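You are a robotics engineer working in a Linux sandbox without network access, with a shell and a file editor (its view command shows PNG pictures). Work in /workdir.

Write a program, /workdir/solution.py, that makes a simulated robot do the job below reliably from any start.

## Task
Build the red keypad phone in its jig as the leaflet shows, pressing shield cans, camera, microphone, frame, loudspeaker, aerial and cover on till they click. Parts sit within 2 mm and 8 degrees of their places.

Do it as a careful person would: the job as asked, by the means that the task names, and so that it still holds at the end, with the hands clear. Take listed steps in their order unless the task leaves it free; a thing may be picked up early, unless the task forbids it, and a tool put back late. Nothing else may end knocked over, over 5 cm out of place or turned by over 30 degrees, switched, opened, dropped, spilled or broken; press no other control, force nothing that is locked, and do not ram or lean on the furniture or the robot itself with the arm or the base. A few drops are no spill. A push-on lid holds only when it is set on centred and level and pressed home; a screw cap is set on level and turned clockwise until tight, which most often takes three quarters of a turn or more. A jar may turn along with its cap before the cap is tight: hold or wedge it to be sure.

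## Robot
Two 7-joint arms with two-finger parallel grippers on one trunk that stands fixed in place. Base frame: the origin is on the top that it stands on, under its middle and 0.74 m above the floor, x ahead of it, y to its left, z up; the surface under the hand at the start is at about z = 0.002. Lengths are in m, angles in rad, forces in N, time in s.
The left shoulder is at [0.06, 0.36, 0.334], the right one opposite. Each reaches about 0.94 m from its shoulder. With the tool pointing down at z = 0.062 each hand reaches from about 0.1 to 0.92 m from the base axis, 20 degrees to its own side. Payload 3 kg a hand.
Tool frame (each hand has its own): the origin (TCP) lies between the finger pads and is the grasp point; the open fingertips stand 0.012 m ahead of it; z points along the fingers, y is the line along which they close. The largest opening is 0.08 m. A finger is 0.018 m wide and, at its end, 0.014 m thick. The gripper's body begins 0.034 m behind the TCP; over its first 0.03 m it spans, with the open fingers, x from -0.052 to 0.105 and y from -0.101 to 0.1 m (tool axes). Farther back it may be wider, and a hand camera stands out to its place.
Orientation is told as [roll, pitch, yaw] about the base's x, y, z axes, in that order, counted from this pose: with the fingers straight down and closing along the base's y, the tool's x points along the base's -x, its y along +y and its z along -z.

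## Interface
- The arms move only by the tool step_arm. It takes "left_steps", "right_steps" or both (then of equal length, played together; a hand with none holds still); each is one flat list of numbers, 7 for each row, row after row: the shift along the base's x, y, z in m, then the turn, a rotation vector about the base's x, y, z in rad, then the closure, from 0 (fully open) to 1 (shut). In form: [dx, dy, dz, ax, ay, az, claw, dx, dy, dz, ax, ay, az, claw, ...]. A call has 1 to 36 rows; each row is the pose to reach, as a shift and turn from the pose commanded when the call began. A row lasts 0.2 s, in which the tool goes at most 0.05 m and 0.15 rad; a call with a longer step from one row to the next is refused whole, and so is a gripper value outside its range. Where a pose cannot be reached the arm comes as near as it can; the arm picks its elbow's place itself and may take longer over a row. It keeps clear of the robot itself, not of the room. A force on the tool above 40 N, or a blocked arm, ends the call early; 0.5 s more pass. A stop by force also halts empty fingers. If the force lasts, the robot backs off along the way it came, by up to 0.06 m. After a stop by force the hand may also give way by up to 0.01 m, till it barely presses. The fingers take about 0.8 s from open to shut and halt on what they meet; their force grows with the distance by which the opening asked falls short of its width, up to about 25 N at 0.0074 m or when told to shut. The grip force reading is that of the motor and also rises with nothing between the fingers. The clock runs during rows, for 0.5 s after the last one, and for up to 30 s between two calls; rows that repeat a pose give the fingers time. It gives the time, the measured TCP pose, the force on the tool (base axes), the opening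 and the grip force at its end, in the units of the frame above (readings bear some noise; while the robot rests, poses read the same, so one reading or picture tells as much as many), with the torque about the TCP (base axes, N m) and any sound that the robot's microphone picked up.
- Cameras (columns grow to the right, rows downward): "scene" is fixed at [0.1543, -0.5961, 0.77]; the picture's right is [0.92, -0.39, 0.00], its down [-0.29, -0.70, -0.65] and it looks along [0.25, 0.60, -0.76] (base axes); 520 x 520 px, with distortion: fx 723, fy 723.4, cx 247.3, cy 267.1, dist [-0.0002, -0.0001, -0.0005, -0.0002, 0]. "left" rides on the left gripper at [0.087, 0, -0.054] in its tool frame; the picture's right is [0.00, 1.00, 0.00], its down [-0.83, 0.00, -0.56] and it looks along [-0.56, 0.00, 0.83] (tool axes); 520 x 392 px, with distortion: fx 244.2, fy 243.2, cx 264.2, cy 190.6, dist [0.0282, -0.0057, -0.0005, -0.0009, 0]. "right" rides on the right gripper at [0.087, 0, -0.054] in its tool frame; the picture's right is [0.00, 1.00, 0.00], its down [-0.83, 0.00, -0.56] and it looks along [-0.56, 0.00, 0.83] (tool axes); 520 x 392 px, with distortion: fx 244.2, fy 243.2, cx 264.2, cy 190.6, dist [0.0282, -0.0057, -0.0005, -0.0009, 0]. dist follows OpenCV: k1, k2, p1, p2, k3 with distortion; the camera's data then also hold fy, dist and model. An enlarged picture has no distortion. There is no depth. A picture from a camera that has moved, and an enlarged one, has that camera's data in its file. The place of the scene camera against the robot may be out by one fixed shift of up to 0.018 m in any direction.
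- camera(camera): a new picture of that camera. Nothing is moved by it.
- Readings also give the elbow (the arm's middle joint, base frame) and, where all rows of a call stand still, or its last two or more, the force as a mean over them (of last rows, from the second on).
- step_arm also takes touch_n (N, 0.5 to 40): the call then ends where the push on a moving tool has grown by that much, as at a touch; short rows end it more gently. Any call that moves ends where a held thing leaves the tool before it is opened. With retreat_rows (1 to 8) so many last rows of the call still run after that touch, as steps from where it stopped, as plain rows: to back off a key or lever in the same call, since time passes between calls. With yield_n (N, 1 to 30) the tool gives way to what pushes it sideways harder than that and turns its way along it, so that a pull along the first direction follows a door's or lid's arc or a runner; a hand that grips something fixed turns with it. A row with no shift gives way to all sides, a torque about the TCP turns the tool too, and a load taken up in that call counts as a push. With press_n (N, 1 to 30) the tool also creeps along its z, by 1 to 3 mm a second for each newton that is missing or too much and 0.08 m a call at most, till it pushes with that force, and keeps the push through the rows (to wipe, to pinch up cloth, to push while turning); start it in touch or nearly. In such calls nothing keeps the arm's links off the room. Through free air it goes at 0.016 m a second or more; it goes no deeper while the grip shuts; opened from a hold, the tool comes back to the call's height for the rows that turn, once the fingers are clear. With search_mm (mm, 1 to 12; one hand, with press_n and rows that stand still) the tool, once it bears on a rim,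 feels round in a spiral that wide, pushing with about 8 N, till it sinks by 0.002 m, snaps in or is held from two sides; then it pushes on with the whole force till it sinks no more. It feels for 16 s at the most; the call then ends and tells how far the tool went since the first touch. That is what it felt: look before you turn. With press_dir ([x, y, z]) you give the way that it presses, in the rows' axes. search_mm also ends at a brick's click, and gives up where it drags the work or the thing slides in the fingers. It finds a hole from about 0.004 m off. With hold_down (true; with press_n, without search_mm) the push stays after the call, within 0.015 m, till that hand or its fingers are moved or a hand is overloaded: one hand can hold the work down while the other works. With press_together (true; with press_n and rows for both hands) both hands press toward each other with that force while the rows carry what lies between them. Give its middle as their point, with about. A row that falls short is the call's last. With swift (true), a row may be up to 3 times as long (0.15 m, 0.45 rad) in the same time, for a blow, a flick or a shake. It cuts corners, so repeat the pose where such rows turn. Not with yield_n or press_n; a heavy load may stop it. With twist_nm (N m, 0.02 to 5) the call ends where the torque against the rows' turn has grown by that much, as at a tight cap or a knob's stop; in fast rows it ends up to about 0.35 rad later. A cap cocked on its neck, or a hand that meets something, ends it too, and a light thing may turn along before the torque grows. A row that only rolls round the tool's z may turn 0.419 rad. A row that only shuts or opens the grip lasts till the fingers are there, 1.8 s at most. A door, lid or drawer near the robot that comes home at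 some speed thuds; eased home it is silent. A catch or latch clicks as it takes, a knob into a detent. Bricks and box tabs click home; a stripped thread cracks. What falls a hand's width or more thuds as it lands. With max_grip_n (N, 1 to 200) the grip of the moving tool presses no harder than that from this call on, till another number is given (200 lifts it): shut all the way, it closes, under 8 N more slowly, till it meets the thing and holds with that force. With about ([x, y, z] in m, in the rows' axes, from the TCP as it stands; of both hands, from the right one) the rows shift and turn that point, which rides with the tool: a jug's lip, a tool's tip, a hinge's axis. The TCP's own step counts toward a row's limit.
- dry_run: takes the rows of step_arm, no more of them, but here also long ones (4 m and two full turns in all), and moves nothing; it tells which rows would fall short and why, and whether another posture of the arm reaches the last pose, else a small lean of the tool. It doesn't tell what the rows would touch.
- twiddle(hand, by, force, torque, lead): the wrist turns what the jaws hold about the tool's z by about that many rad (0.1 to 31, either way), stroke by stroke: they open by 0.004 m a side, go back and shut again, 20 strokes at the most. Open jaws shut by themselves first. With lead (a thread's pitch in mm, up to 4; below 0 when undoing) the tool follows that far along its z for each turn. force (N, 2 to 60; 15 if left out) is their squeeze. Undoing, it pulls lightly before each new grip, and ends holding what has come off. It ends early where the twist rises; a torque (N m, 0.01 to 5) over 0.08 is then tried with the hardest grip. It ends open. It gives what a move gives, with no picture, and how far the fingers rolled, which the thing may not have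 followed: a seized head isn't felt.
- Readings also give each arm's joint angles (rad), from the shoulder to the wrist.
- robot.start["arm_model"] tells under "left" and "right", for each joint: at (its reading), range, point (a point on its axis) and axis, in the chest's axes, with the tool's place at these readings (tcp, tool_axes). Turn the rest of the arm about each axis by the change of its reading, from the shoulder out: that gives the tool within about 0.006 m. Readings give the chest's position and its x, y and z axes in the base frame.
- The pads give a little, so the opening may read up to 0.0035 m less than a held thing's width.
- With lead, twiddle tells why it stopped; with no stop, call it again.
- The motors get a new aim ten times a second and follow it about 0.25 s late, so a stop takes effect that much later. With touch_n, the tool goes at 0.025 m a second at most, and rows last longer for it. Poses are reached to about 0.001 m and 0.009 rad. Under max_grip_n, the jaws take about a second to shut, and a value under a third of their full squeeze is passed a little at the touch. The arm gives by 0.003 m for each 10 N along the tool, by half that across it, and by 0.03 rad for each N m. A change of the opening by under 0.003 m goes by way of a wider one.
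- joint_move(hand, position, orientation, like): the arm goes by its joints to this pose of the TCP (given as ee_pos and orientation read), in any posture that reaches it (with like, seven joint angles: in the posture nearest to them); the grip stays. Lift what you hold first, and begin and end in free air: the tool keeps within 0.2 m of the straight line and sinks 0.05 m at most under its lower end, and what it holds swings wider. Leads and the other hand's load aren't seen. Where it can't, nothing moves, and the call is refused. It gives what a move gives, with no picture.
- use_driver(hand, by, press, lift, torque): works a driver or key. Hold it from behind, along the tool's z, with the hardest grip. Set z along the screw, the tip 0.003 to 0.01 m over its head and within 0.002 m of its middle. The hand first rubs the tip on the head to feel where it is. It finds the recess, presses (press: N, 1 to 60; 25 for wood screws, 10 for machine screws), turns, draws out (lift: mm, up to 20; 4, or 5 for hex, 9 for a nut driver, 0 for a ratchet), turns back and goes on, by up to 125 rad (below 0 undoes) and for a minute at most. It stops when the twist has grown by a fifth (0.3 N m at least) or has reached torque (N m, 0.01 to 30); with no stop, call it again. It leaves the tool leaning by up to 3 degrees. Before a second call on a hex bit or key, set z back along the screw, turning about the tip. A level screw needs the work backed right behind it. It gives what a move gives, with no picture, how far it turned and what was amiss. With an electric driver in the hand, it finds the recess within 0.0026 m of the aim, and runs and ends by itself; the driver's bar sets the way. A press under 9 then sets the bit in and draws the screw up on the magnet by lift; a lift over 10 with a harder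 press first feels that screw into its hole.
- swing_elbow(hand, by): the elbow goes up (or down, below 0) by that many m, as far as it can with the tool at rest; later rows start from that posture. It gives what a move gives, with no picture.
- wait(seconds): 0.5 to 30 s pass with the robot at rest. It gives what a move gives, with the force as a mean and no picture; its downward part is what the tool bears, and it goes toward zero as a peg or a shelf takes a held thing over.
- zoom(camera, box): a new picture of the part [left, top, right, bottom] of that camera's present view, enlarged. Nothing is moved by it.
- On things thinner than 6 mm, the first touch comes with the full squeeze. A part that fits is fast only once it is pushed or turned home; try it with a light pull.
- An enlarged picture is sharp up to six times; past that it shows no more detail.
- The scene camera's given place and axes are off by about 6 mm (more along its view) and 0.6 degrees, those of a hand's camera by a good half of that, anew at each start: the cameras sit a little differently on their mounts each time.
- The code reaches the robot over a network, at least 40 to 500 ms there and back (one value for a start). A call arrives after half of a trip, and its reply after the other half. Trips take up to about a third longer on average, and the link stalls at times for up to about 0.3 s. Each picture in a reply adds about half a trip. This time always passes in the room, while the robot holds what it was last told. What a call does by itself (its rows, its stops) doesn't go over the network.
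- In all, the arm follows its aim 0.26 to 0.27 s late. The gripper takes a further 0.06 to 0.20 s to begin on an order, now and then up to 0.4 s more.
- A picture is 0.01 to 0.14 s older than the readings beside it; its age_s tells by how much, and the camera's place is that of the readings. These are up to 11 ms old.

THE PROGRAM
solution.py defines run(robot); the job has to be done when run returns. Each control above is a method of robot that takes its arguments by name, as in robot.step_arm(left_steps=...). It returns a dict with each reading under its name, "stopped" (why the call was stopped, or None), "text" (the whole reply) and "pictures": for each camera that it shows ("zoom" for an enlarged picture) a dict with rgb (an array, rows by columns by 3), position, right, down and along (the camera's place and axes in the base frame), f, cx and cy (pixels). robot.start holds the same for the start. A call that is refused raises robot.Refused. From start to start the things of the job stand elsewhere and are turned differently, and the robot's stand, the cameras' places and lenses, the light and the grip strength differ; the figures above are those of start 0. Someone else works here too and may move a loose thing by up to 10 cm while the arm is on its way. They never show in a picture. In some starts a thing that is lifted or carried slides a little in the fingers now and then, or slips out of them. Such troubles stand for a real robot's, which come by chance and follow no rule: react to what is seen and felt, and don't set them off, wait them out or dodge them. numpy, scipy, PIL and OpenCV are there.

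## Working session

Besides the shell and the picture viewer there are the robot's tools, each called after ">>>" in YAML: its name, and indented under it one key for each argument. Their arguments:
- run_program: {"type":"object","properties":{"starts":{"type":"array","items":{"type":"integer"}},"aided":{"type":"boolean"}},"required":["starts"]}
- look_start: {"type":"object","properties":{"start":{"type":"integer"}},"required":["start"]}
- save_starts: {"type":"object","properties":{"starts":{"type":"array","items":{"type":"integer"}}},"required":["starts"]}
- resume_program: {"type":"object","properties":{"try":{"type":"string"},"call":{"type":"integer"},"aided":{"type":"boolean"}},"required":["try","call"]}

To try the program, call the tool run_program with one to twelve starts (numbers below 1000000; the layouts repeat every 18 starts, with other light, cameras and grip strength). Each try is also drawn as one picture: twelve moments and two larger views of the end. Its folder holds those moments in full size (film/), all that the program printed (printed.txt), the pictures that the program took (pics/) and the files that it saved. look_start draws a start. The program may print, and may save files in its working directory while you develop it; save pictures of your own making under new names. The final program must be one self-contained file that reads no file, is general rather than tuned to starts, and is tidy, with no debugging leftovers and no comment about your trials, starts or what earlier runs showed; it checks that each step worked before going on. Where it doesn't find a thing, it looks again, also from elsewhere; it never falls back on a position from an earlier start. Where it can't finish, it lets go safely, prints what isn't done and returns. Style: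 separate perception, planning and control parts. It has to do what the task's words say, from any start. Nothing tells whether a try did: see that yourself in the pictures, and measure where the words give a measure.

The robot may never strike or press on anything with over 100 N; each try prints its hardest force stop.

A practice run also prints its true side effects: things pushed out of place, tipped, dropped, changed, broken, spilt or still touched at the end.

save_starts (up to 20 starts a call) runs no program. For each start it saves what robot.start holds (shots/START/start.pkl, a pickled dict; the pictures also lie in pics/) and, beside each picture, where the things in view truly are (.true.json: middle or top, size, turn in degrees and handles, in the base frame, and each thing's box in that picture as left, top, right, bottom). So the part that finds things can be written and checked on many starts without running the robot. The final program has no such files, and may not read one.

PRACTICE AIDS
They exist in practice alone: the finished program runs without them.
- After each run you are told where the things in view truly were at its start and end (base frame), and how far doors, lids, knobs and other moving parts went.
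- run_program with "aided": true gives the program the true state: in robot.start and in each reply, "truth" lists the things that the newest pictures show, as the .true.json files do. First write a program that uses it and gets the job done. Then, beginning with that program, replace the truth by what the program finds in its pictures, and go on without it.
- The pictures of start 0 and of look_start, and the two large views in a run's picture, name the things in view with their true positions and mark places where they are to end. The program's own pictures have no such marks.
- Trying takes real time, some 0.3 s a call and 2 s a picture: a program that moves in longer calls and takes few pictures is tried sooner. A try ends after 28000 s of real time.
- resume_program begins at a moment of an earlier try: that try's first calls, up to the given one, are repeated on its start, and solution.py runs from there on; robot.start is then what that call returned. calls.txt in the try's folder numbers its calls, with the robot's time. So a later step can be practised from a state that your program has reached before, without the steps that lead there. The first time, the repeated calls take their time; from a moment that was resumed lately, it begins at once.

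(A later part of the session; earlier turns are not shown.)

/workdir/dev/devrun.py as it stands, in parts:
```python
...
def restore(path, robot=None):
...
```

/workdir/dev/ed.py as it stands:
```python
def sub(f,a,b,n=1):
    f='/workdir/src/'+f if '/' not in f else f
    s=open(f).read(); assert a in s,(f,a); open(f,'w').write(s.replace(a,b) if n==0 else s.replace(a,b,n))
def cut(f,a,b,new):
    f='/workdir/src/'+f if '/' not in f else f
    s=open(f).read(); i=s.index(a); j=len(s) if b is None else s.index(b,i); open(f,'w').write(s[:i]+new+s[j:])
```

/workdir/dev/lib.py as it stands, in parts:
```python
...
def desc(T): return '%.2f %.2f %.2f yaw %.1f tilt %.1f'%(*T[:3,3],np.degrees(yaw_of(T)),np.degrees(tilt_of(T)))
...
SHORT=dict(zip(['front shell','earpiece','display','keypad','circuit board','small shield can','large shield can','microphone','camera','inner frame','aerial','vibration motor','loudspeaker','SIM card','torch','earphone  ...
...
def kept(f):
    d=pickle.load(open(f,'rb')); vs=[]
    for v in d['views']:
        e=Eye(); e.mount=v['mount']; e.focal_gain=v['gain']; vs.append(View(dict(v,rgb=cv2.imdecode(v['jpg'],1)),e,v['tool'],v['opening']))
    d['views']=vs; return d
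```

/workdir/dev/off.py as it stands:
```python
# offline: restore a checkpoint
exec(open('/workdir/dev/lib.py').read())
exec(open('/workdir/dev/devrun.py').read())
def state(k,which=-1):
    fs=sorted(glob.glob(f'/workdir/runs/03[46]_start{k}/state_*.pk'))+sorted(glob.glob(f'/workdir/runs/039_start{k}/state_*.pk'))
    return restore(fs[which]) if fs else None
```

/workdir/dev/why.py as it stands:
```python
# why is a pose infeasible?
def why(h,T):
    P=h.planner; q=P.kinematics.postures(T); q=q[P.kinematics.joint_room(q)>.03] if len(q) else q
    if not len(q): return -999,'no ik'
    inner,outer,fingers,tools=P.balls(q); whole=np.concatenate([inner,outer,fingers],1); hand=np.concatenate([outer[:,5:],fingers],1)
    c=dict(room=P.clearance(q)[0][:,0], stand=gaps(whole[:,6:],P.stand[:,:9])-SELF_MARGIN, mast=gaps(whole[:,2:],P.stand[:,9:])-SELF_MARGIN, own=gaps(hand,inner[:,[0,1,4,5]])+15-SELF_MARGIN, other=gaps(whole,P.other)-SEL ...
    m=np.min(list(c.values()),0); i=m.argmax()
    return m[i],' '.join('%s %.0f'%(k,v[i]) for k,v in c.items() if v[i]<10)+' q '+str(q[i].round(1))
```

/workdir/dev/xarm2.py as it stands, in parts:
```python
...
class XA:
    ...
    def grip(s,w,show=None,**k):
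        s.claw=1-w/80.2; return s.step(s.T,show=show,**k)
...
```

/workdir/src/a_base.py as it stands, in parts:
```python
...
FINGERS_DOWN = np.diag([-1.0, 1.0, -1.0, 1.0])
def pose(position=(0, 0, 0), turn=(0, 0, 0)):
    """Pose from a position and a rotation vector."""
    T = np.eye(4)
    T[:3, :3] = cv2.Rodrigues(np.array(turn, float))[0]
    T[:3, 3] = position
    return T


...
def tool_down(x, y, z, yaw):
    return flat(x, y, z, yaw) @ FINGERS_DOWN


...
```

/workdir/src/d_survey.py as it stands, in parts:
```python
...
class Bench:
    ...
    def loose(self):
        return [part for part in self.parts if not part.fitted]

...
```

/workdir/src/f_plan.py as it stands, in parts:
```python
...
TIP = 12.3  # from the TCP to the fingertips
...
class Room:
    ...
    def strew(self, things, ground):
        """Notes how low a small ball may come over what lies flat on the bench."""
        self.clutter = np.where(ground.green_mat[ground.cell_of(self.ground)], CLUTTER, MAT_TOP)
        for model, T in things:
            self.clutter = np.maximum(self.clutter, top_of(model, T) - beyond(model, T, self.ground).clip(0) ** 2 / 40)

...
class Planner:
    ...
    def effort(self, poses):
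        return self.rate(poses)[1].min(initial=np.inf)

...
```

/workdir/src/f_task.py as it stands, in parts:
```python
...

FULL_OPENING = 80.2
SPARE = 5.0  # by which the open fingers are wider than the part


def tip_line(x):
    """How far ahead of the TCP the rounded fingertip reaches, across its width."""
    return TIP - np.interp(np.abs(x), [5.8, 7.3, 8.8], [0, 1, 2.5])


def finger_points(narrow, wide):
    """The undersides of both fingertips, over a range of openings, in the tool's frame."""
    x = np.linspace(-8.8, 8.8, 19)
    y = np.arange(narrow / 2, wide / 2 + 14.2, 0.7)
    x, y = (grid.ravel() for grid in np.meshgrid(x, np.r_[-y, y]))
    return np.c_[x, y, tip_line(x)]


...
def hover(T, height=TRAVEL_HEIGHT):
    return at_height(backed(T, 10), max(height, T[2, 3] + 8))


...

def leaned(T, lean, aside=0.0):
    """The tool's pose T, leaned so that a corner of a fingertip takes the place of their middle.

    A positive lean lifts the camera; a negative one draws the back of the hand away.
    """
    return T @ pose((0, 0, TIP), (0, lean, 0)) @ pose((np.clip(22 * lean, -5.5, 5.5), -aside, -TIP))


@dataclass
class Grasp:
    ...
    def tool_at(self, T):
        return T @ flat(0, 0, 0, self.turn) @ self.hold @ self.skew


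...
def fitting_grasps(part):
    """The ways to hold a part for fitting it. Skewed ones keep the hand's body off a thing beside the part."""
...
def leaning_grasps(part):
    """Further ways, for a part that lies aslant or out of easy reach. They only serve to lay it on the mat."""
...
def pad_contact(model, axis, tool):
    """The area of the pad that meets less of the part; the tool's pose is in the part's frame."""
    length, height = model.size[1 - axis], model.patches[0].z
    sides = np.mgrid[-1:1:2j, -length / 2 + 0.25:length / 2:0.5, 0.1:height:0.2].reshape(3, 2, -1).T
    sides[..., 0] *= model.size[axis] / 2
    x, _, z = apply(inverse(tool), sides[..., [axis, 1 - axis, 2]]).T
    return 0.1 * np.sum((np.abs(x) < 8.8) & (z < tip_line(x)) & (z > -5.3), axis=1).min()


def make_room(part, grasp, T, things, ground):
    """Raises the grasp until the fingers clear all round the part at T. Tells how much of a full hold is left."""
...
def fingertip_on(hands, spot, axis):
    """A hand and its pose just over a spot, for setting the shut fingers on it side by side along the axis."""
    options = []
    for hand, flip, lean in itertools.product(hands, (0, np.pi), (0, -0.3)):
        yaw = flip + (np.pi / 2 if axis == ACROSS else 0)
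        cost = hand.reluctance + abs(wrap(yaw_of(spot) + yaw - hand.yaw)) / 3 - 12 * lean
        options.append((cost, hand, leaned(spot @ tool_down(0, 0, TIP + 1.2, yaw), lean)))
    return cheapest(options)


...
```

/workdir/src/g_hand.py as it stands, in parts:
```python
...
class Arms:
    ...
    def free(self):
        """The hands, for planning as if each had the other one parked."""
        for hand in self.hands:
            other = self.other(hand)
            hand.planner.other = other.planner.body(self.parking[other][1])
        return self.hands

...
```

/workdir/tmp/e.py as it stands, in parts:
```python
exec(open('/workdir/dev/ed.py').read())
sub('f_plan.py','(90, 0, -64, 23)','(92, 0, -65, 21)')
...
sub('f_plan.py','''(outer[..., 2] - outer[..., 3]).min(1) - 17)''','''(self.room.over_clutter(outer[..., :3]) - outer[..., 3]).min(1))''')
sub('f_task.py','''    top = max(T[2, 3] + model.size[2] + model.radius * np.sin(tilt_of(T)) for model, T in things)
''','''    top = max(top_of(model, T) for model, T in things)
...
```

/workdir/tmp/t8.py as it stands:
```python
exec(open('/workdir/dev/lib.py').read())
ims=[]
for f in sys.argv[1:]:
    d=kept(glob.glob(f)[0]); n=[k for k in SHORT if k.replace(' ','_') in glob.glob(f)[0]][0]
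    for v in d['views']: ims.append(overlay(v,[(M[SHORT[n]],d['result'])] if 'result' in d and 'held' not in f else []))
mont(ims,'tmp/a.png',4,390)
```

View /workdir/tmp/a.png

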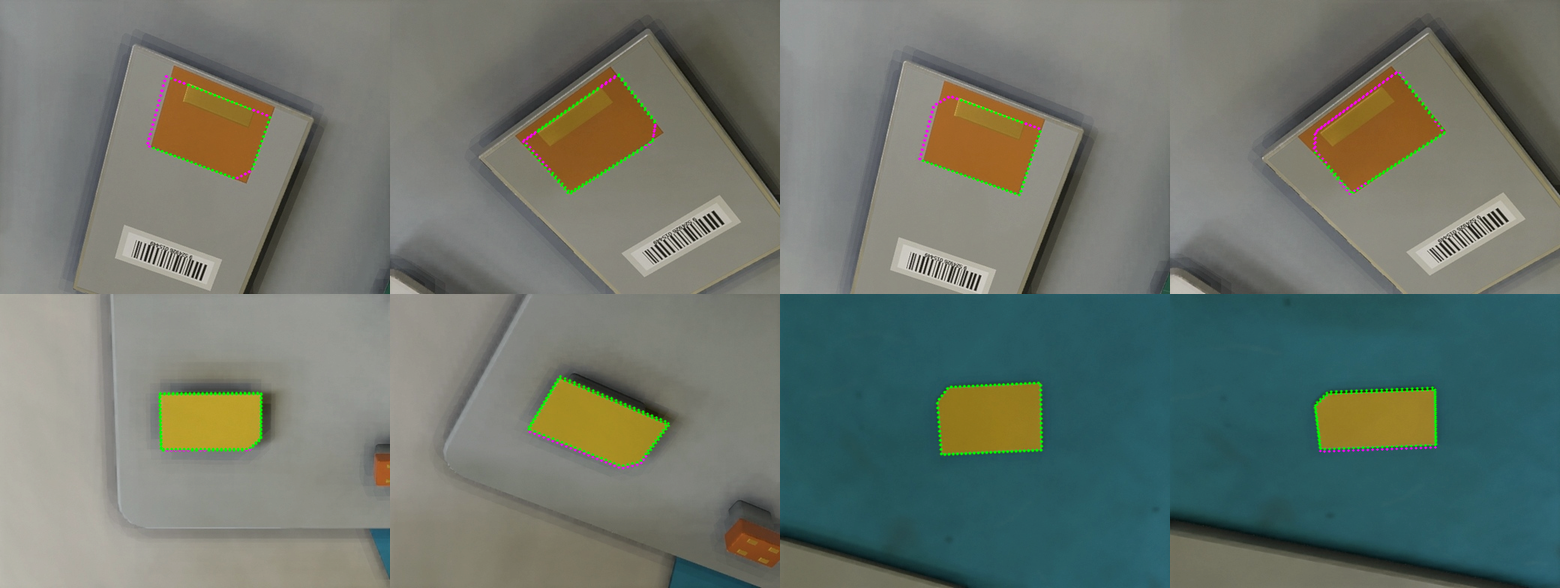

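```bash
cd /workdir
python - <<'EOF'
exec(open('/workdir/dev/ed.py').read())
cut('f_task.py','def tip_line','def finger_points','')
sub('f_task.py','''    x = np.linspace(-8.8, 8.8, 19)
''','''    x = np.linspace(-HALF_FINGER, HALF_FINGER, 19)
''')
sub('f_task.py','return np.c_[x, y, tip_line(x)]','return np.c_[x, y, np.full(len(x), TIP)]')
sub('f_task.py','(np.abs(x) < 8.8) & (z < tip_line(x)) & (z > -5.3)','(np.abs(x) < HALF_FINGER) & (z < TIP) & (z > -5.3)')
sub('f_task.py','FULL_OPENING = 80.2\n','FULL_OPENING, HALF_FINGER = 80.2, 8.9\n')
cut('f_task.py','def leaned','@dataclass','''def leaned(T, lean, inset=2.0):
    """The tool's pose T, leaned so that a point near the fingertips' lower corner takes the place of their middle.

    A positive lean lifts the camera; a negative one draws the back of the hand away.
    """
    return T @ pose((0, 0, TIP), (0, lean, 0)) @ pose((np.clip(lean / 0.3, -1, 1) * (HALF_FINGER - inset), 0, -TIP))


''')
sub('f_task.py','leaned(spot @ tool_down(0, 0, TIP + 1.2, yaw), lean)','leaned(spot @ tool_down(0, 0, TIP + 1.2, yaw), lean, inset=0)')
EOF
cat > tmp/t5.py <<'EOF'
exec(open('/workdir/dev/off.py').read()); exec(open('/workdir/dev/why.py').read())
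b=restore(sys.argv[1])
for p in b.bench.loose():
    if SHORT[p.name] in sys.argv[2:3]:
        if len(sys.argv)>3: p.pose=kept(glob.glob(sys.argv[3])[0])['result']
        things=b.bench.things(but=[p]); b.room.strew(things,b.bench.ground); out=[]
        for g in [*fitting_grasps(p),*leaning_grasps(p)]:
            sh=make_room(p,g,p.pose,things,b.bench.ground)
            if sh<.1: continue
            for h in b.arms.free():
                T=g.tool_at(p.pose); m,w=why(h,T); m2,w2=why(h,hover(T))
                out.append((min(m,m2),h.side,'ax %d share %.2f cost %.1f'%(g.grip.axis,sh,g.cost),desc(T@FINGERS_DOWN),'lean %.0f'%np.degrees(np.arcsin(T[2,0])),w,'| hover',w2[:20], '%.1f'%h.planner.effort([hover(T),T])))
        print(p.name,desc(p.pose),len(out))
        for o in sorted(out,key=lambda o:-o[0])[:8]: print('  %.0f'%o[0],*o[1:])
    p.fitted=True; p.pose=p.place
EOF
ls runs/045_start4 | grep -E "large|state" | tr '\n' ' '; F=$(ls runs/045_start4/*found_large* | head -1); python tmp/t5.py runs/045_start4/state_0534.pk lcan $F | cut -c1-220;  python tmp/t5.py runs/045_start4/state_0618.pk lcan $(ls runs/045_start4/*found_large* | sed -n 4p) | cut -c1-220; python tmp/t8.py $F $(ls runs/045_start4/*found_large* | sed -n 4p)
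```

```text
038_found_large_shield_can.pkl 039_found_large_shield_can.pkl 040_found_large_shield_can.pkl 041_found_large_shield_can.pkl 042_found_large_shield_can.pkl 043_found_large_shield_can.pkl 044_found_large_shield_can.pkl 045_found_large_shield_can.pkl 046_found_large_shield_can.pkl 047_found_large_shield_can.pkl 048_held_large_shield_can.pkl 049_held_large_shield_can.pkl 050_found_large_shield_can.pkl 051_held_large_shield_can.pkl 052_held_large_shield_can.pkl 053_set_large_shield_can.pkl 054_set_large_shield_can.pkl state_0104.pk state_0163.pk state_0170.pk state_0213.pk state_0259.pk state_0313.pk state_0328.pk state_0375.pk state_0427.pk state_0475.pk state_0534.pk state_0549.pk state_0583.pk state_0598.pk state_0618.pk state_0650.pk state_0673.pk state_0689.pk state_0704.pk state_0733.pk state_0775.pk state_0842.pk state_0864.pk state_0879.pk state_0885.pk state_0897.pk state_0944.pk state_0991.pk state_1038.pk state_1085.pk state_1132.pk state_1179.pk state_1226.pk state_1273.pk state_1320.pk state_1367.pk state_1414.pk large shield can 144.00 90.37 4.76 yaw -42.6 tilt 19.3 184
  6 right ax 0 share 0.11 cost 13.4 143.41 86.29 18.65 yaw -127.8 tilt 17.2 lean -15 room 6 q [ 0.5  0.6  0.7  2.4 -0.4  0.5 -2.5] | hover  q [ 0.4  0.6  0.9   3.7
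  6 left ax 0 share 0.11 cost 13.4 143.41 86.29 18.65 yaw -127.8 tilt 17.2 lean -15 room 6 q [ 2.3 -1.4 -2.1  2.8 -1.8  1.1 -0.3] | hover  q [-0.1  0.3  1.3   3.8
  4 left ax 0 share 0.19 cost 11.6 142.09 85.32 17.42 yaw -130.1 tilt 9.2 lean -4 room 4 q [ 2.4 -1.7 -2.   2.8 -1.9  1.5 -0.2] | hover  q [-1.8 -0.4  2.8   3.7
  2 left ax 0 share 0.29 cost 10.3 142.53 86.10 16.79 yaw -131.1 tilt 8.1 lean 0 room 2 q [ 2.5 -1.6 -2.   2.8 -1.8  1.5 -0.2] | hover  q [-2.7 -0.1 -2.4   4.7
  2 right ax 0 share 0.29 cost 10.3 142.53 86.10 16.79 yaw -131.1 tilt 8.1 lean 0 room 2 mast 5 q [ 1.3  0.7 -0.   1.9 -2.8 -0.5  0.1] | hover room 9 other 7 q [-2 9.3
  1 right ax 0 share 0.19 cost 11.6 142.09 85.32 17.42 yaw -130.1 tilt 9.2 lean -4 room 1 mast 5 q [ 1.5  0.4 -0.1  2.5  0.7  0.3 -3.2] | hover room 3 q [-2.6 -0.4  7.9
  -10 left ax 1 share 0.14 cost 17.1 141.02 92.35 20.71 yaw -35.5 tilt 45.8 lean 46 room -6 mast -10 q [ 2.6 -1.6 -2.   2.5 -1.1  1.6  1.3] | hover mast 9 q [ 2.6 -1.7  inf
  -10 right ax 1 share 0.14 cost 17.1 141.02 92.35 20.71 yaw -35.5 tilt 45.8 lean 46 room -6 mast -10 q [-2.3 -0.5 -2.8  2.4  1.6  0.6  0.3] | hover room -10 mast 9 q [  inf
large shield can 149.24 80.53 0.69 yaw -68.0 tilt 6.0 24
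  -28 right ax 1 share 0.47 cost 7.8 148.54 80.25 14.02 yaw -68.0 tilt 3.0 lean -0 room 4 mast -28 q [-2.  -0.7 -2.8  1.9  2.6 -0.5 -0.1] | hover room 8 mast -6 q [-2 inf
  -28 right ax 1 share 0.47 cost 7.8 148.54 80.25 14.02 yaw 112.0 tilt 3.0 lean 0 room 4 mast -28 q [-2.  -0.7 -2.8  1.9  2.6 -0.5 -3.2] | hover room 0 mast -6 q [-1 inf
  -28 left ax 1 share 0.47 cost 7.8 148.54 80.25 14.02 yaw -68.0 tilt 3.0 lean -0 stand 10 mast -28 q [ 2.4 -1.7 -2.   2.9 -2.   1.6  1. ] | hover stand 8 mast -6 q [  inf
  -28 left ax 1 share 0.47 cost 7.8 148.54 80.25 14.02 yaw 112.0 tilt 3.0 lean 0 stand 10 mast -28 q [ 2.4 -1.7 -2.   2.9 -2.   1.6 -2.1] | hover stand 8 mast -6 q [  inf
  -30 right ax 1 share 0.12 cost 12.4 147.83 79.97 15.17 yaw -68.0 tilt 6.0 lean -0 room 2 mast -30 q [-1.4 -0.7  2.8  2.  -2.8 -0.5 -0.8] | hover room 9 mast -11 q [- inf
  -30 right ax 1 share 0.12 cost 12.4 147.83 79.97 15.17 yaw -68.0 tilt 6.0 lean -0 room 2 mast -30 q [-1.4 -0.7  2.8  2.  -2.8 -0.5 -0.8] | hover room 9 mast -11 q [- inf
  -30 right ax 1 share 0.12 cost 12.4 147.83 79.97 15.17 yaw 112.0 tilt 6.0 lean 0 room 2 mast -30 q [-1.3 -0.8  2.6  2.  -2.5 -0.5  2. ] | hover room 3 mast -11 q [- inf
  -30 right ax 1 share 0.12 cost 12.4 147.83 79.97 15.17 yaw 112.0 tilt 6.0 lean 0 room 2 mast -30 q [-1.3 -0.8  2.6  2.  -2.5 -0.5  2. ] | hover room 3 mast -11 q [- inf
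```

View /workdir/tmp/a.png

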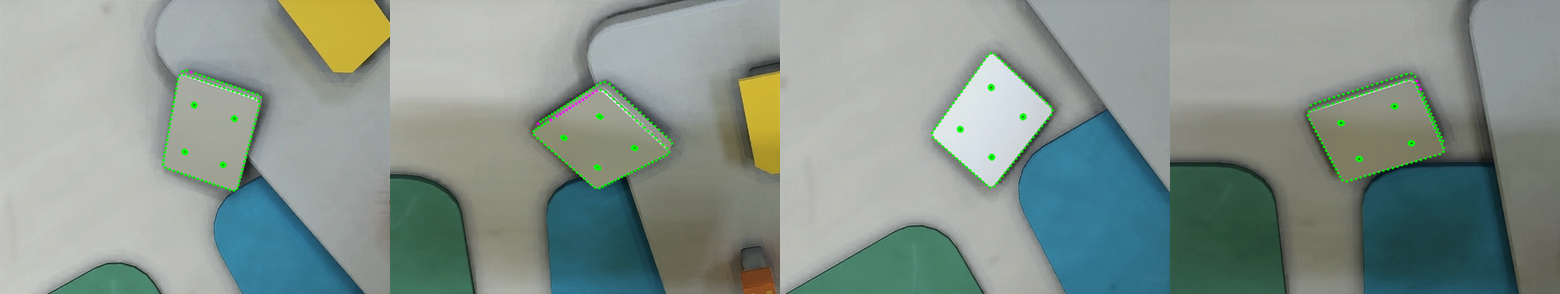

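```bash
cd /workdir && ls && wc -l src/*.py && cat src/f_task.py
```

```text
__pycache__
dev
pics
runs
shots
solution.py
src
start0
surveys
tmp
   100 src/a_base.py
   266 src/b_models.py
   106 src/b_parts.py
   276 src/c_see.py
   191 src/d_find.py
   204 src/d_survey.py
    95 src/e_kin.py
   235 src/f_plan.py
   314 src/f_task.py
   259 src/g_hand.py
   423 src/h_job.py
  2469 total
# ======================================================================================
# Planning: grasps
# ======================================================================================

FULL_OPENING, HALF_FINGER = 80.2, 8.9
SPARE = 5.0  # by which the open fingers are wider than the part


def finger_points(narrow, wide):
    """The undersides of both fingertips, over a range of openings, in the tool's frame."""
    x = np.linspace(-HALF_FINGER, HALF_FINGER, 19)
    y = np.arange(narrow / 2, wide / 2 + 14.2, 0.7)
    x, y = (grid.ravel() for grid in np.meshgrid(x, np.r_[-y, y]))
    return np.c_[x, y, np.full(len(x), TIP)]


def depths_in(things, ground, points):
    """How deep the points lie under the top of the things or the ground; negative where they are clear."""
    depths = ground.height_at(points) - points[:, 2]
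    for model, T in things:
        if np.linalg.norm(T[:2, 3] - points[0, :2]) < model.radius + 130:
            local = apply(inverse(T), points)
            depths = np.maximum(depths, model.height_at(local) - local[:, 2])
    return depths


def depth_in(things, ground, points):
    return depths_in(things, ground, points).max()


def backed(T, distance):
    return shifted(T, -distance * T[:3, 2])


def hover(T, height=TRAVEL_HEIGHT):
    return at_height(backed(T, 10), max(height, T[2, 3] + 8))


def carrying_height(things, points, tools):
    """The height of the TCP at which the points, in the frame of each of the tool poses, pass over all things."""
    top = max(top_of(model, T) for model, T in things)
    return max(top, 18) + 5 - min((points @ T[2, :3]).min() for T in tools)


def turned_about(point, turn):
    return pose(point) @ pose(turn=turn) @ pose(-np.array(point))


def leaned(T, lean, inset=2.0):
    """The tool's pose T, leaned so that a point near the fingertips' lower corner takes the place of their middle.

    A positive lean lifts the camera; a negative one draws the back of the hand away.
    """
    return T @ pose((0, 0, TIP), (0, lean, 0)) @ pose((np.clip(lean / 0.3, -1, 1) * (HALF_FINGER - inset), 0, -TIP))


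@dataclass
class Grasp:
    grip: Grip
    width: float
    opening: float
    turn: float  # by which a symmetric part is taken round
    hold: np.ndarray  # the tool's pose on the turned part, once that is in the fingers
    skew: np.ndarray  # from there to the tool's pose while the fingers close
    cost: float
    hand: object = None
    grounded: bool = False  # the part is so thin that the fingertips must touch what it lies on

    @property
    def squeeze(self):
        """By how much the opening asked for falls short of the width; the fingers are never told to shut."""
        return min(self.grip.squeeze, self.width - 4.3)

    def tool_at(self, T):
        return T @ flat(0, 0, 0, self.turn) @ self.hold @ self.skew


def tool_on(grip, shift, tip, flip):
    """The tool's pose square on a part, with the fingertips at the height tip."""
    if grip.axis == ACROSS:
        return tool_down(0, shift, tip + TIP, flip + np.pi / 2)
    return tool_down(shift, 0, tip + TIP, flip)


def fitting_grasps(part):
    """The ways to hold a part for fitting it. Skewed ones keep the hand's body off a thing beside the part."""
    symmetry = part.model.symmetry or 8
    for (rank, grip), step, flip in itertools.product(enumerate(part.grips), range(symmetry), (0, np.pi)):
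        width, turn = part.model.size[grip.axis], 2 * np.pi * step / symmetry
        for shift in grip.shifts:
            hold = tool_on(grip, shift, grip.tip, flip)
            dislike = (abs(shift) - abs(grip.shifts[0])) / 10 + 3 * rank + 5 * bool(step and part.tray)
            yield Grasp(grip, width, width + SPARE, turn, hold, np.eye(4), dislike)
            yield Grasp(grip, width, width + SPARE / 2, turn, hold, np.eye(4), dislike + 3)
            for side, roll in itertools.product((-1, 1), (0, 0.05, 0.1)) if part.model.radius > 60 else ():
                skew = turned_about((0, 0, TIP), (side * roll, 0, 0)) @ pose((0, side * (37.5 - width / 2), 0))
                yield Grasp(grip, width, FULL_OPENING, turn, hold, skew, dislike + 2 + 20 * roll)
        hold = leaned(tool_on(grip, 0, grip.tip, flip), -0.3)
        yield Grasp(grip, width, width + SPARE, turn, hold, np.eye(4), 3 * rank + 5 * bool(step and part.tray) + 4)


def leaning_grasps(part):
    """Further ways, for a part that lies aslant or out of easy reach. They only serve to lay it on the mat."""
    for grip, flip in itertools.product(part.grips, (0, np.pi)):
        width, length = part.model.size[[grip.axis, 1 - grip.axis]]
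        x, y, z = -(part.pose @ tool_on(grip, 0, 0, flip))[2, :3]
        roll, pitch = -np.arcsin(y), np.arctan2(x, z)  # these would set the tool upright
        leans = np.r_[np.radians([0, -15, 15, -26, 30, -34, 44, 48, 52]), [pitch, pitch / 2] if abs(pitch) > 0.04 else []]
        shifts = (0, -length / 3, length / 3) if length > 15 or tilt_of(part.pose) > 0.04 else (0,)
        for shift, lean, share in itertools.product(shifts, leans, (0, 0.5, 1) if abs(roll) > 0.04 else (0,)):
            hold = leaned(tool_on(grip, shift, min(part.model.size[2] - 4.5, 1), flip), lean)
            dislike = 1 + 4 * abs(lean - pitch) + 12 * abs(share * roll) + abs(shift) / 5
            yield Grasp(grip, width, width + SPARE + 1, 0.0, hold, turned_about((0, 0, TIP), (share * roll, 0, 0)), dislike)


def pad_contact(model, axis, tool):
    """The area of the pad that meets less of the part; the tool's pose is in the part's frame."""
    length, height = model.size[1 - axis], model.patches[0].z
    sides = np.mgrid[-1:1:2j, -length / 2 + 0.25:length / 2:0.5, 0.1:height:0.2].reshape(3, 2, -1).T
    sides[..., 0] *= model.size[axis] / 2
    x, _, z = apply(inverse(tool), sides[..., [axis, 1 - axis, 2]]).T
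    return 0.1 * np.sum((np.abs(x) < HALF_FINGER) & (z < TIP) & (z > -5.3), axis=1).min()


def make_room(part, grasp, T, things, ground):
    """Raises the grasp until the fingers clear all round the part at T. Tells how much of a full hold is left."""
    tool = grasp.tool_at(T)
    depth = depth_in(things, ground, apply(tool, finger_points(grasp.width, grasp.opening + 1)))
    grasp.grounded = part.model.patches[0].z < 2 and depth > -0.3
    lift = depth - 0.1 if grasp.grounded else max(0, depth + 0.3)
    ample = min(part.model.size[1 - grasp.grip.axis], 14) * min(part.model.patches[0].z, 2.2)
    full = np.clip(pad_contact(part.model, grasp.grip.axis, grasp.hold @ grasp.skew), 0.7 * ample, ample)
    grasp.hold = raised(grasp.hold, lift / T[2, 2])
    share = min(1, pad_contact(part.model, grasp.grip.axis, grasp.hold @ grasp.skew) / full)
    grasp.cost += 0.3 * lift + 10 * (1 - share)
    grasp.cost += sum(4 for failed in part.failed_grasps if np.abs(failed - tool)[:3, :3].max() < 0.2)
    return share


def release_pose(part, grasp, held, T, things, ground):
    """Where the tool lets go of a part that is to lie at T; held is the part's pose in the tool's frame."""
    exact = T @ inverse(held)
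    turn = rotvec(exact @ inverse(levelled_tool(exact)))
    lean = tilt_of(grasp.hold @ FINGERS_DOWN)
    limit = max(0.35, lean - 0.3) if part.model.radius > 20 or lean > 0.1 else 0.0
    tool = pose(turn=turn * min(1, limit / (np.linalg.norm(turn) + 1e-9))) @ levelled_tool(exact)
    tool = shifted(tool, T[:3, 3] - (tool @ held)[:3, 3])
    outline = part.model.patches[0].outline
    sag = T[2, 3] - apply(tool @ held, np.c_[outline, 0 * outline[:, 0]])[:, 2].min()
    depth = depth_in(things, ground, apply(tool, finger_points(grasp.width, grasp.width + SPARE)))
    return raised(tool, max(depth, sag - 0.5) + 0.5)


def best_grasp(part, start, goal, hands, things, ground, leaning=False):
    """The cheapest grasp that takes the part from start to goal; None if there is none. The goal may be None."""
    best, bound = None, 30.0
    grasps = [*fitting_grasps(part), *(leaning_grasps(part) if leaning else ())]
    grasps = [grasp for grasp in grasps if make_room(part, grasp, start, things, ground) > (0.2 if leaning else 0.65)]
    for grasp in sorted(grasps, key=lambda grasp: grasp.cost):
        if grasp.cost >= bound:
            break
        stops = [grasp.tool_at(start)]
        if goal is not None:
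            stops.append(release_pose(part, grasp, inverse(grasp.hold), goal, things, ground))
            grasp.cost += 0.6 * ((stops[1] @ inverse(grasp.hold))[2, 3] - goal[2, 3])
        for hand in hands:
            cost = grasp.cost + hand.reluctance
            for tool in stops:
                cost += hand.planner.effort([hover(tool), tool]) if cost < bound else 0
            if cost < bound:
                best, bound = replace(grasp, hand=hand, cost=cost), cost
    return best


def roomier_place(part, things, ground):
    """The nearest pose to which a hemmed-in part can be slid so that the fingers get round it; None if there is none."""
    things = [(model, T) for model, T in things if apart(T, part.pose) < model.radius + part.model.radius + 50]
    foot = part.model.rim(flat(0, 0, 0.8))
    steps = np.mgrid[-24:25:1.5, -24:25:1.5, -1.6:1.61:0.1].reshape(3, -1).T
    steps = steps[np.argsort(np.linalg.norm(steps * [1, 1, 10], axis=1))]
    for spare in (SPARE + 6, SPARE + 1.5):
        fingers = [apply(tool_on(grip, 0, max(grip.tip, 0.8), 0), finger_points(width, width + spare)[::2])
                   for grip in part.grips for width in [part.model.size[grip.axis]]]
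        for x, y, turn in steps:
            T = levelled(part.pose) @ flat(x, y, 0, turn)
            if (all(depth_in(things, ground, apply(between(levelled(part.pose), T, share), foot)) < 0 for share in (1, 0.5))
                    and any(depth_in(things, ground, apply(T, points)) < 0 for points in fingers)):
                return T
    return None


def fingertip_on(hands, spot, axis):
    """A hand and its pose just over a spot, for setting the shut fingers on it side by side along the axis."""
    options = []
    for hand, flip, lean in itertools.product(hands, (0, np.pi), (0, -0.3)):
        yaw = flip + (np.pi / 2 if axis == ACROSS else 0)
        cost = hand.reluctance + abs(wrap(yaw_of(spot) + yaw - hand.yaw)) / 3 - 12 * lean
        options.append((cost, hand, leaned(spot @ tool_down(0, 0, TIP + 1.2, yaw), lean, inset=0)))
    return cheapest(options)


def towing(part, hands, things, ground):
    """For a part that lies too near an arm's base to be gripped: a hand with its pose just over the part,
    for setting one of the open fingers on it, and the shift that draws it clear."""
    away = unit(min(((part.pose[:3, 3] - hand.planner.kinematics.shoulder) * [1, 1, 0] for hand in hands), key=np.linalg.norm))
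    spot = apply(part.pose, (0, 0, part.model.size[2] + 2)) + away * part.model.size[:2].min() / 4
    options = []
    for hand, side, turn, lean in itertools.product(hands, (-1, 1), np.radians(range(-45, 46, 15)), (0, -0.3, -0.45, 0.77)):
        T = tool_down(*spot + TIP * UP, np.arctan2(away[1], away[0]) + turn + np.pi * (lean <= 0))
        T = leaned(T, lean, side * (FULL_OPENING / 2 + 5))
        if depth_in(things, ground, apply(T, finger_points(FULL_OPENING, FULL_OPENING))) < -2.5:
            options.append((hand.reluctance + abs(lean), hand, T))
    foot = part.model.rim(raised(part.pose, 0.8))
    shifts = [length * apply(flat(0, 0, 0, turn), away) for length in (45, 25) for turn in (0, -0.5, 0.5, -1, 1)]
    return cheapest(options), next((shift for shift in shifts if all(
        depth_in(things, ground, foot + share * shift) < 0 for share in (0.3, 0.6, 1))), None)


def free_places(part, near, things, ground, room):
    """Poses on the bare blue mat with room for the part and the fingers, the nearest first."""
    bare = ground.blue_mat & (room.distance(ground.points) > 15)
    for model, T in things:
        bare &= ~covers(model, T, ground.points, 3)
    half = part.model.size[:2] / 2 + np.where(part.model.size[:2] < 80, 22, 4)
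    patch = np.mgrid[-1:1:13j, -1:1:13j, 0:1].reshape(3, -1).T * [*half, 0]
    spots = ground.points[::6, ::6][bare[::6, ::6]]
    for spot in spots[np.argsort(np.linalg.norm(spots - near[:3, 3], axis=1))]:
        for turn in (0, np.pi / 2, -np.pi / 2, np.pi):
            T = flat(*spot, yaw_of(near) + turn)
            if bare[ground.cell_of(apply(T, patch))].all():
                yield T


# ======================================================================================
# Planning: where to look from, and where to wait
# ======================================================================================

STATION_HEIGHT = 340.0
STATIONS = [(130, -30), (130, 250), (-70, 250), (-70, -310), (130, -310), (-70, -30)]  # from the jig's middle


def camera_at(position, yaw, pitch=0.0):
    T = flat(0, 0, 0, yaw) @ pose(turn=(0, pitch, 0)) @ FINGERS_DOWN
    return shifted(T, position - apply(T, NOMINAL_MOUNT[:3, 3]))


def cheapest(options):
    """Of (cost, hand, tool pose) options, the hand and pose that are best once the arm's effort is added."""
    best, bound = None, np.inf
    for cost, hand, T in sorted(options, key=lambda option: option[0]):
        if cost < bound:
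            cost += hand.planner.effort([T])
            if cost < bound:
                best, bound = (hand, T), cost
    return best


def station(hands, x, y):
    """A hand and its pose for a wide look down on the spot."""
    options = []
    for hand, dx, yaw in itertools.product(hands, (0, 30, -40), (0, -0.45, 0.45)):
        T = camera_at(np.array([x + dx, y, STATION_HEIGHT]), yaw, 0.42)
        far = np.linalg.norm(T[:2, 3] - hand.planner.kinematics.shoulder[:2])
        options.append((abs(dx) / 30 + 2 * abs(yaw) + min(hand.reluctance, 1) + far / 300, hand, T))
    return cheapest(options)


def vantage(hand, point, yaw, height, slant, unlike=None):
    """A pose from which the camera sees the point from about this height and angle to the vertical.

    The line of sight differs from that of the view named unlike.
    """
    options = []
    for turn, lower, tip, pitch, aside in itertools.product(
            (0, -0.5, 0.5, -1, 1, -1.6, 1.6, -2.3, 2.3, np.pi), (0, 0.2, -0.3), (0, -0.2, 0.25), (0, 0.3, 0.55, -0.2),
            (0, -0.55, 0.55) if slant < 0.4 else (0,)):
        sight = apply(flat(0, 0, 0, yaw + turn), (-np.tan(slant + tip), aside, 1))
        T = camera_at(point + height * (1 - lower) * sight, yaw + turn, pitch)
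        if (T[2, 3] > TRAVEL_HEIGHT - 1 and 0.1 < slant + tip + pitch < 1.05
                and (unlike is None or unit(sight) @ unit(unlike.camera[:3, 3] - point) < 0.93)):
            options.append((2 * abs(turn) + 8 * (abs(lower) + abs(tip) + abs(pitch) + abs(aside)), hand, T))
    best = cheapest(options)


def calibration_poses(hand, jig):
    """Near and far looks at the jig from many sides."""
    towards = jig.pose[:3, 3] - hand.planner.kinematics.shoulder
    poses = []
    for i, turn in enumerate(np.linspace(-2.5, 2.5, 11)):
        yaw = np.arctan2(towards[1], towards[0]) + turn
        for height, slant in [(205, 0.17), (115, 0.65)][::1 if i % 2 else -1] + [(150, 0.85)]:
            back = np.array([np.cos(yaw), np.sin(yaw), 0]) * np.tan(slant)
            T = camera_at(jig.pose[:3, 3] + height * (UP - back), yaw)
            if hand.planner.effort([T]) < 7.5:
                poses.append(T)
                break
    return poses


def parking(hand, work):
    """A pose and a posture to wait in, which leave the other arm room over the place of work."""
    planner, options = hand.planner, []
    x, y, _ = planner.kinematics.shoulder
    column = np.array([[(*work, z, 60) for z in (100, 200, 300)]])
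    for angle, height in itertools.product(np.radians([60, 45, 30, 15, 0, -15]), (430, 600)):
        T = tool_down(x + 320 * np.cos(angle), y + np.sign(y) * 320 * np.sin(angle), height, np.sign(y) * angle)
        q, cost = planner.postures(T)
        if len(q):
            crowding = np.maximum(120 - gaps(planner.body(q[cost.argmin()])[0][:, None], column), 0).sum()
            options.append((cost.min() - 2 * angle + height / 500 + crowding / 30, T, q[cost.argmin()]))
    return min(options, key=lambda option: option[0])[1:]
```

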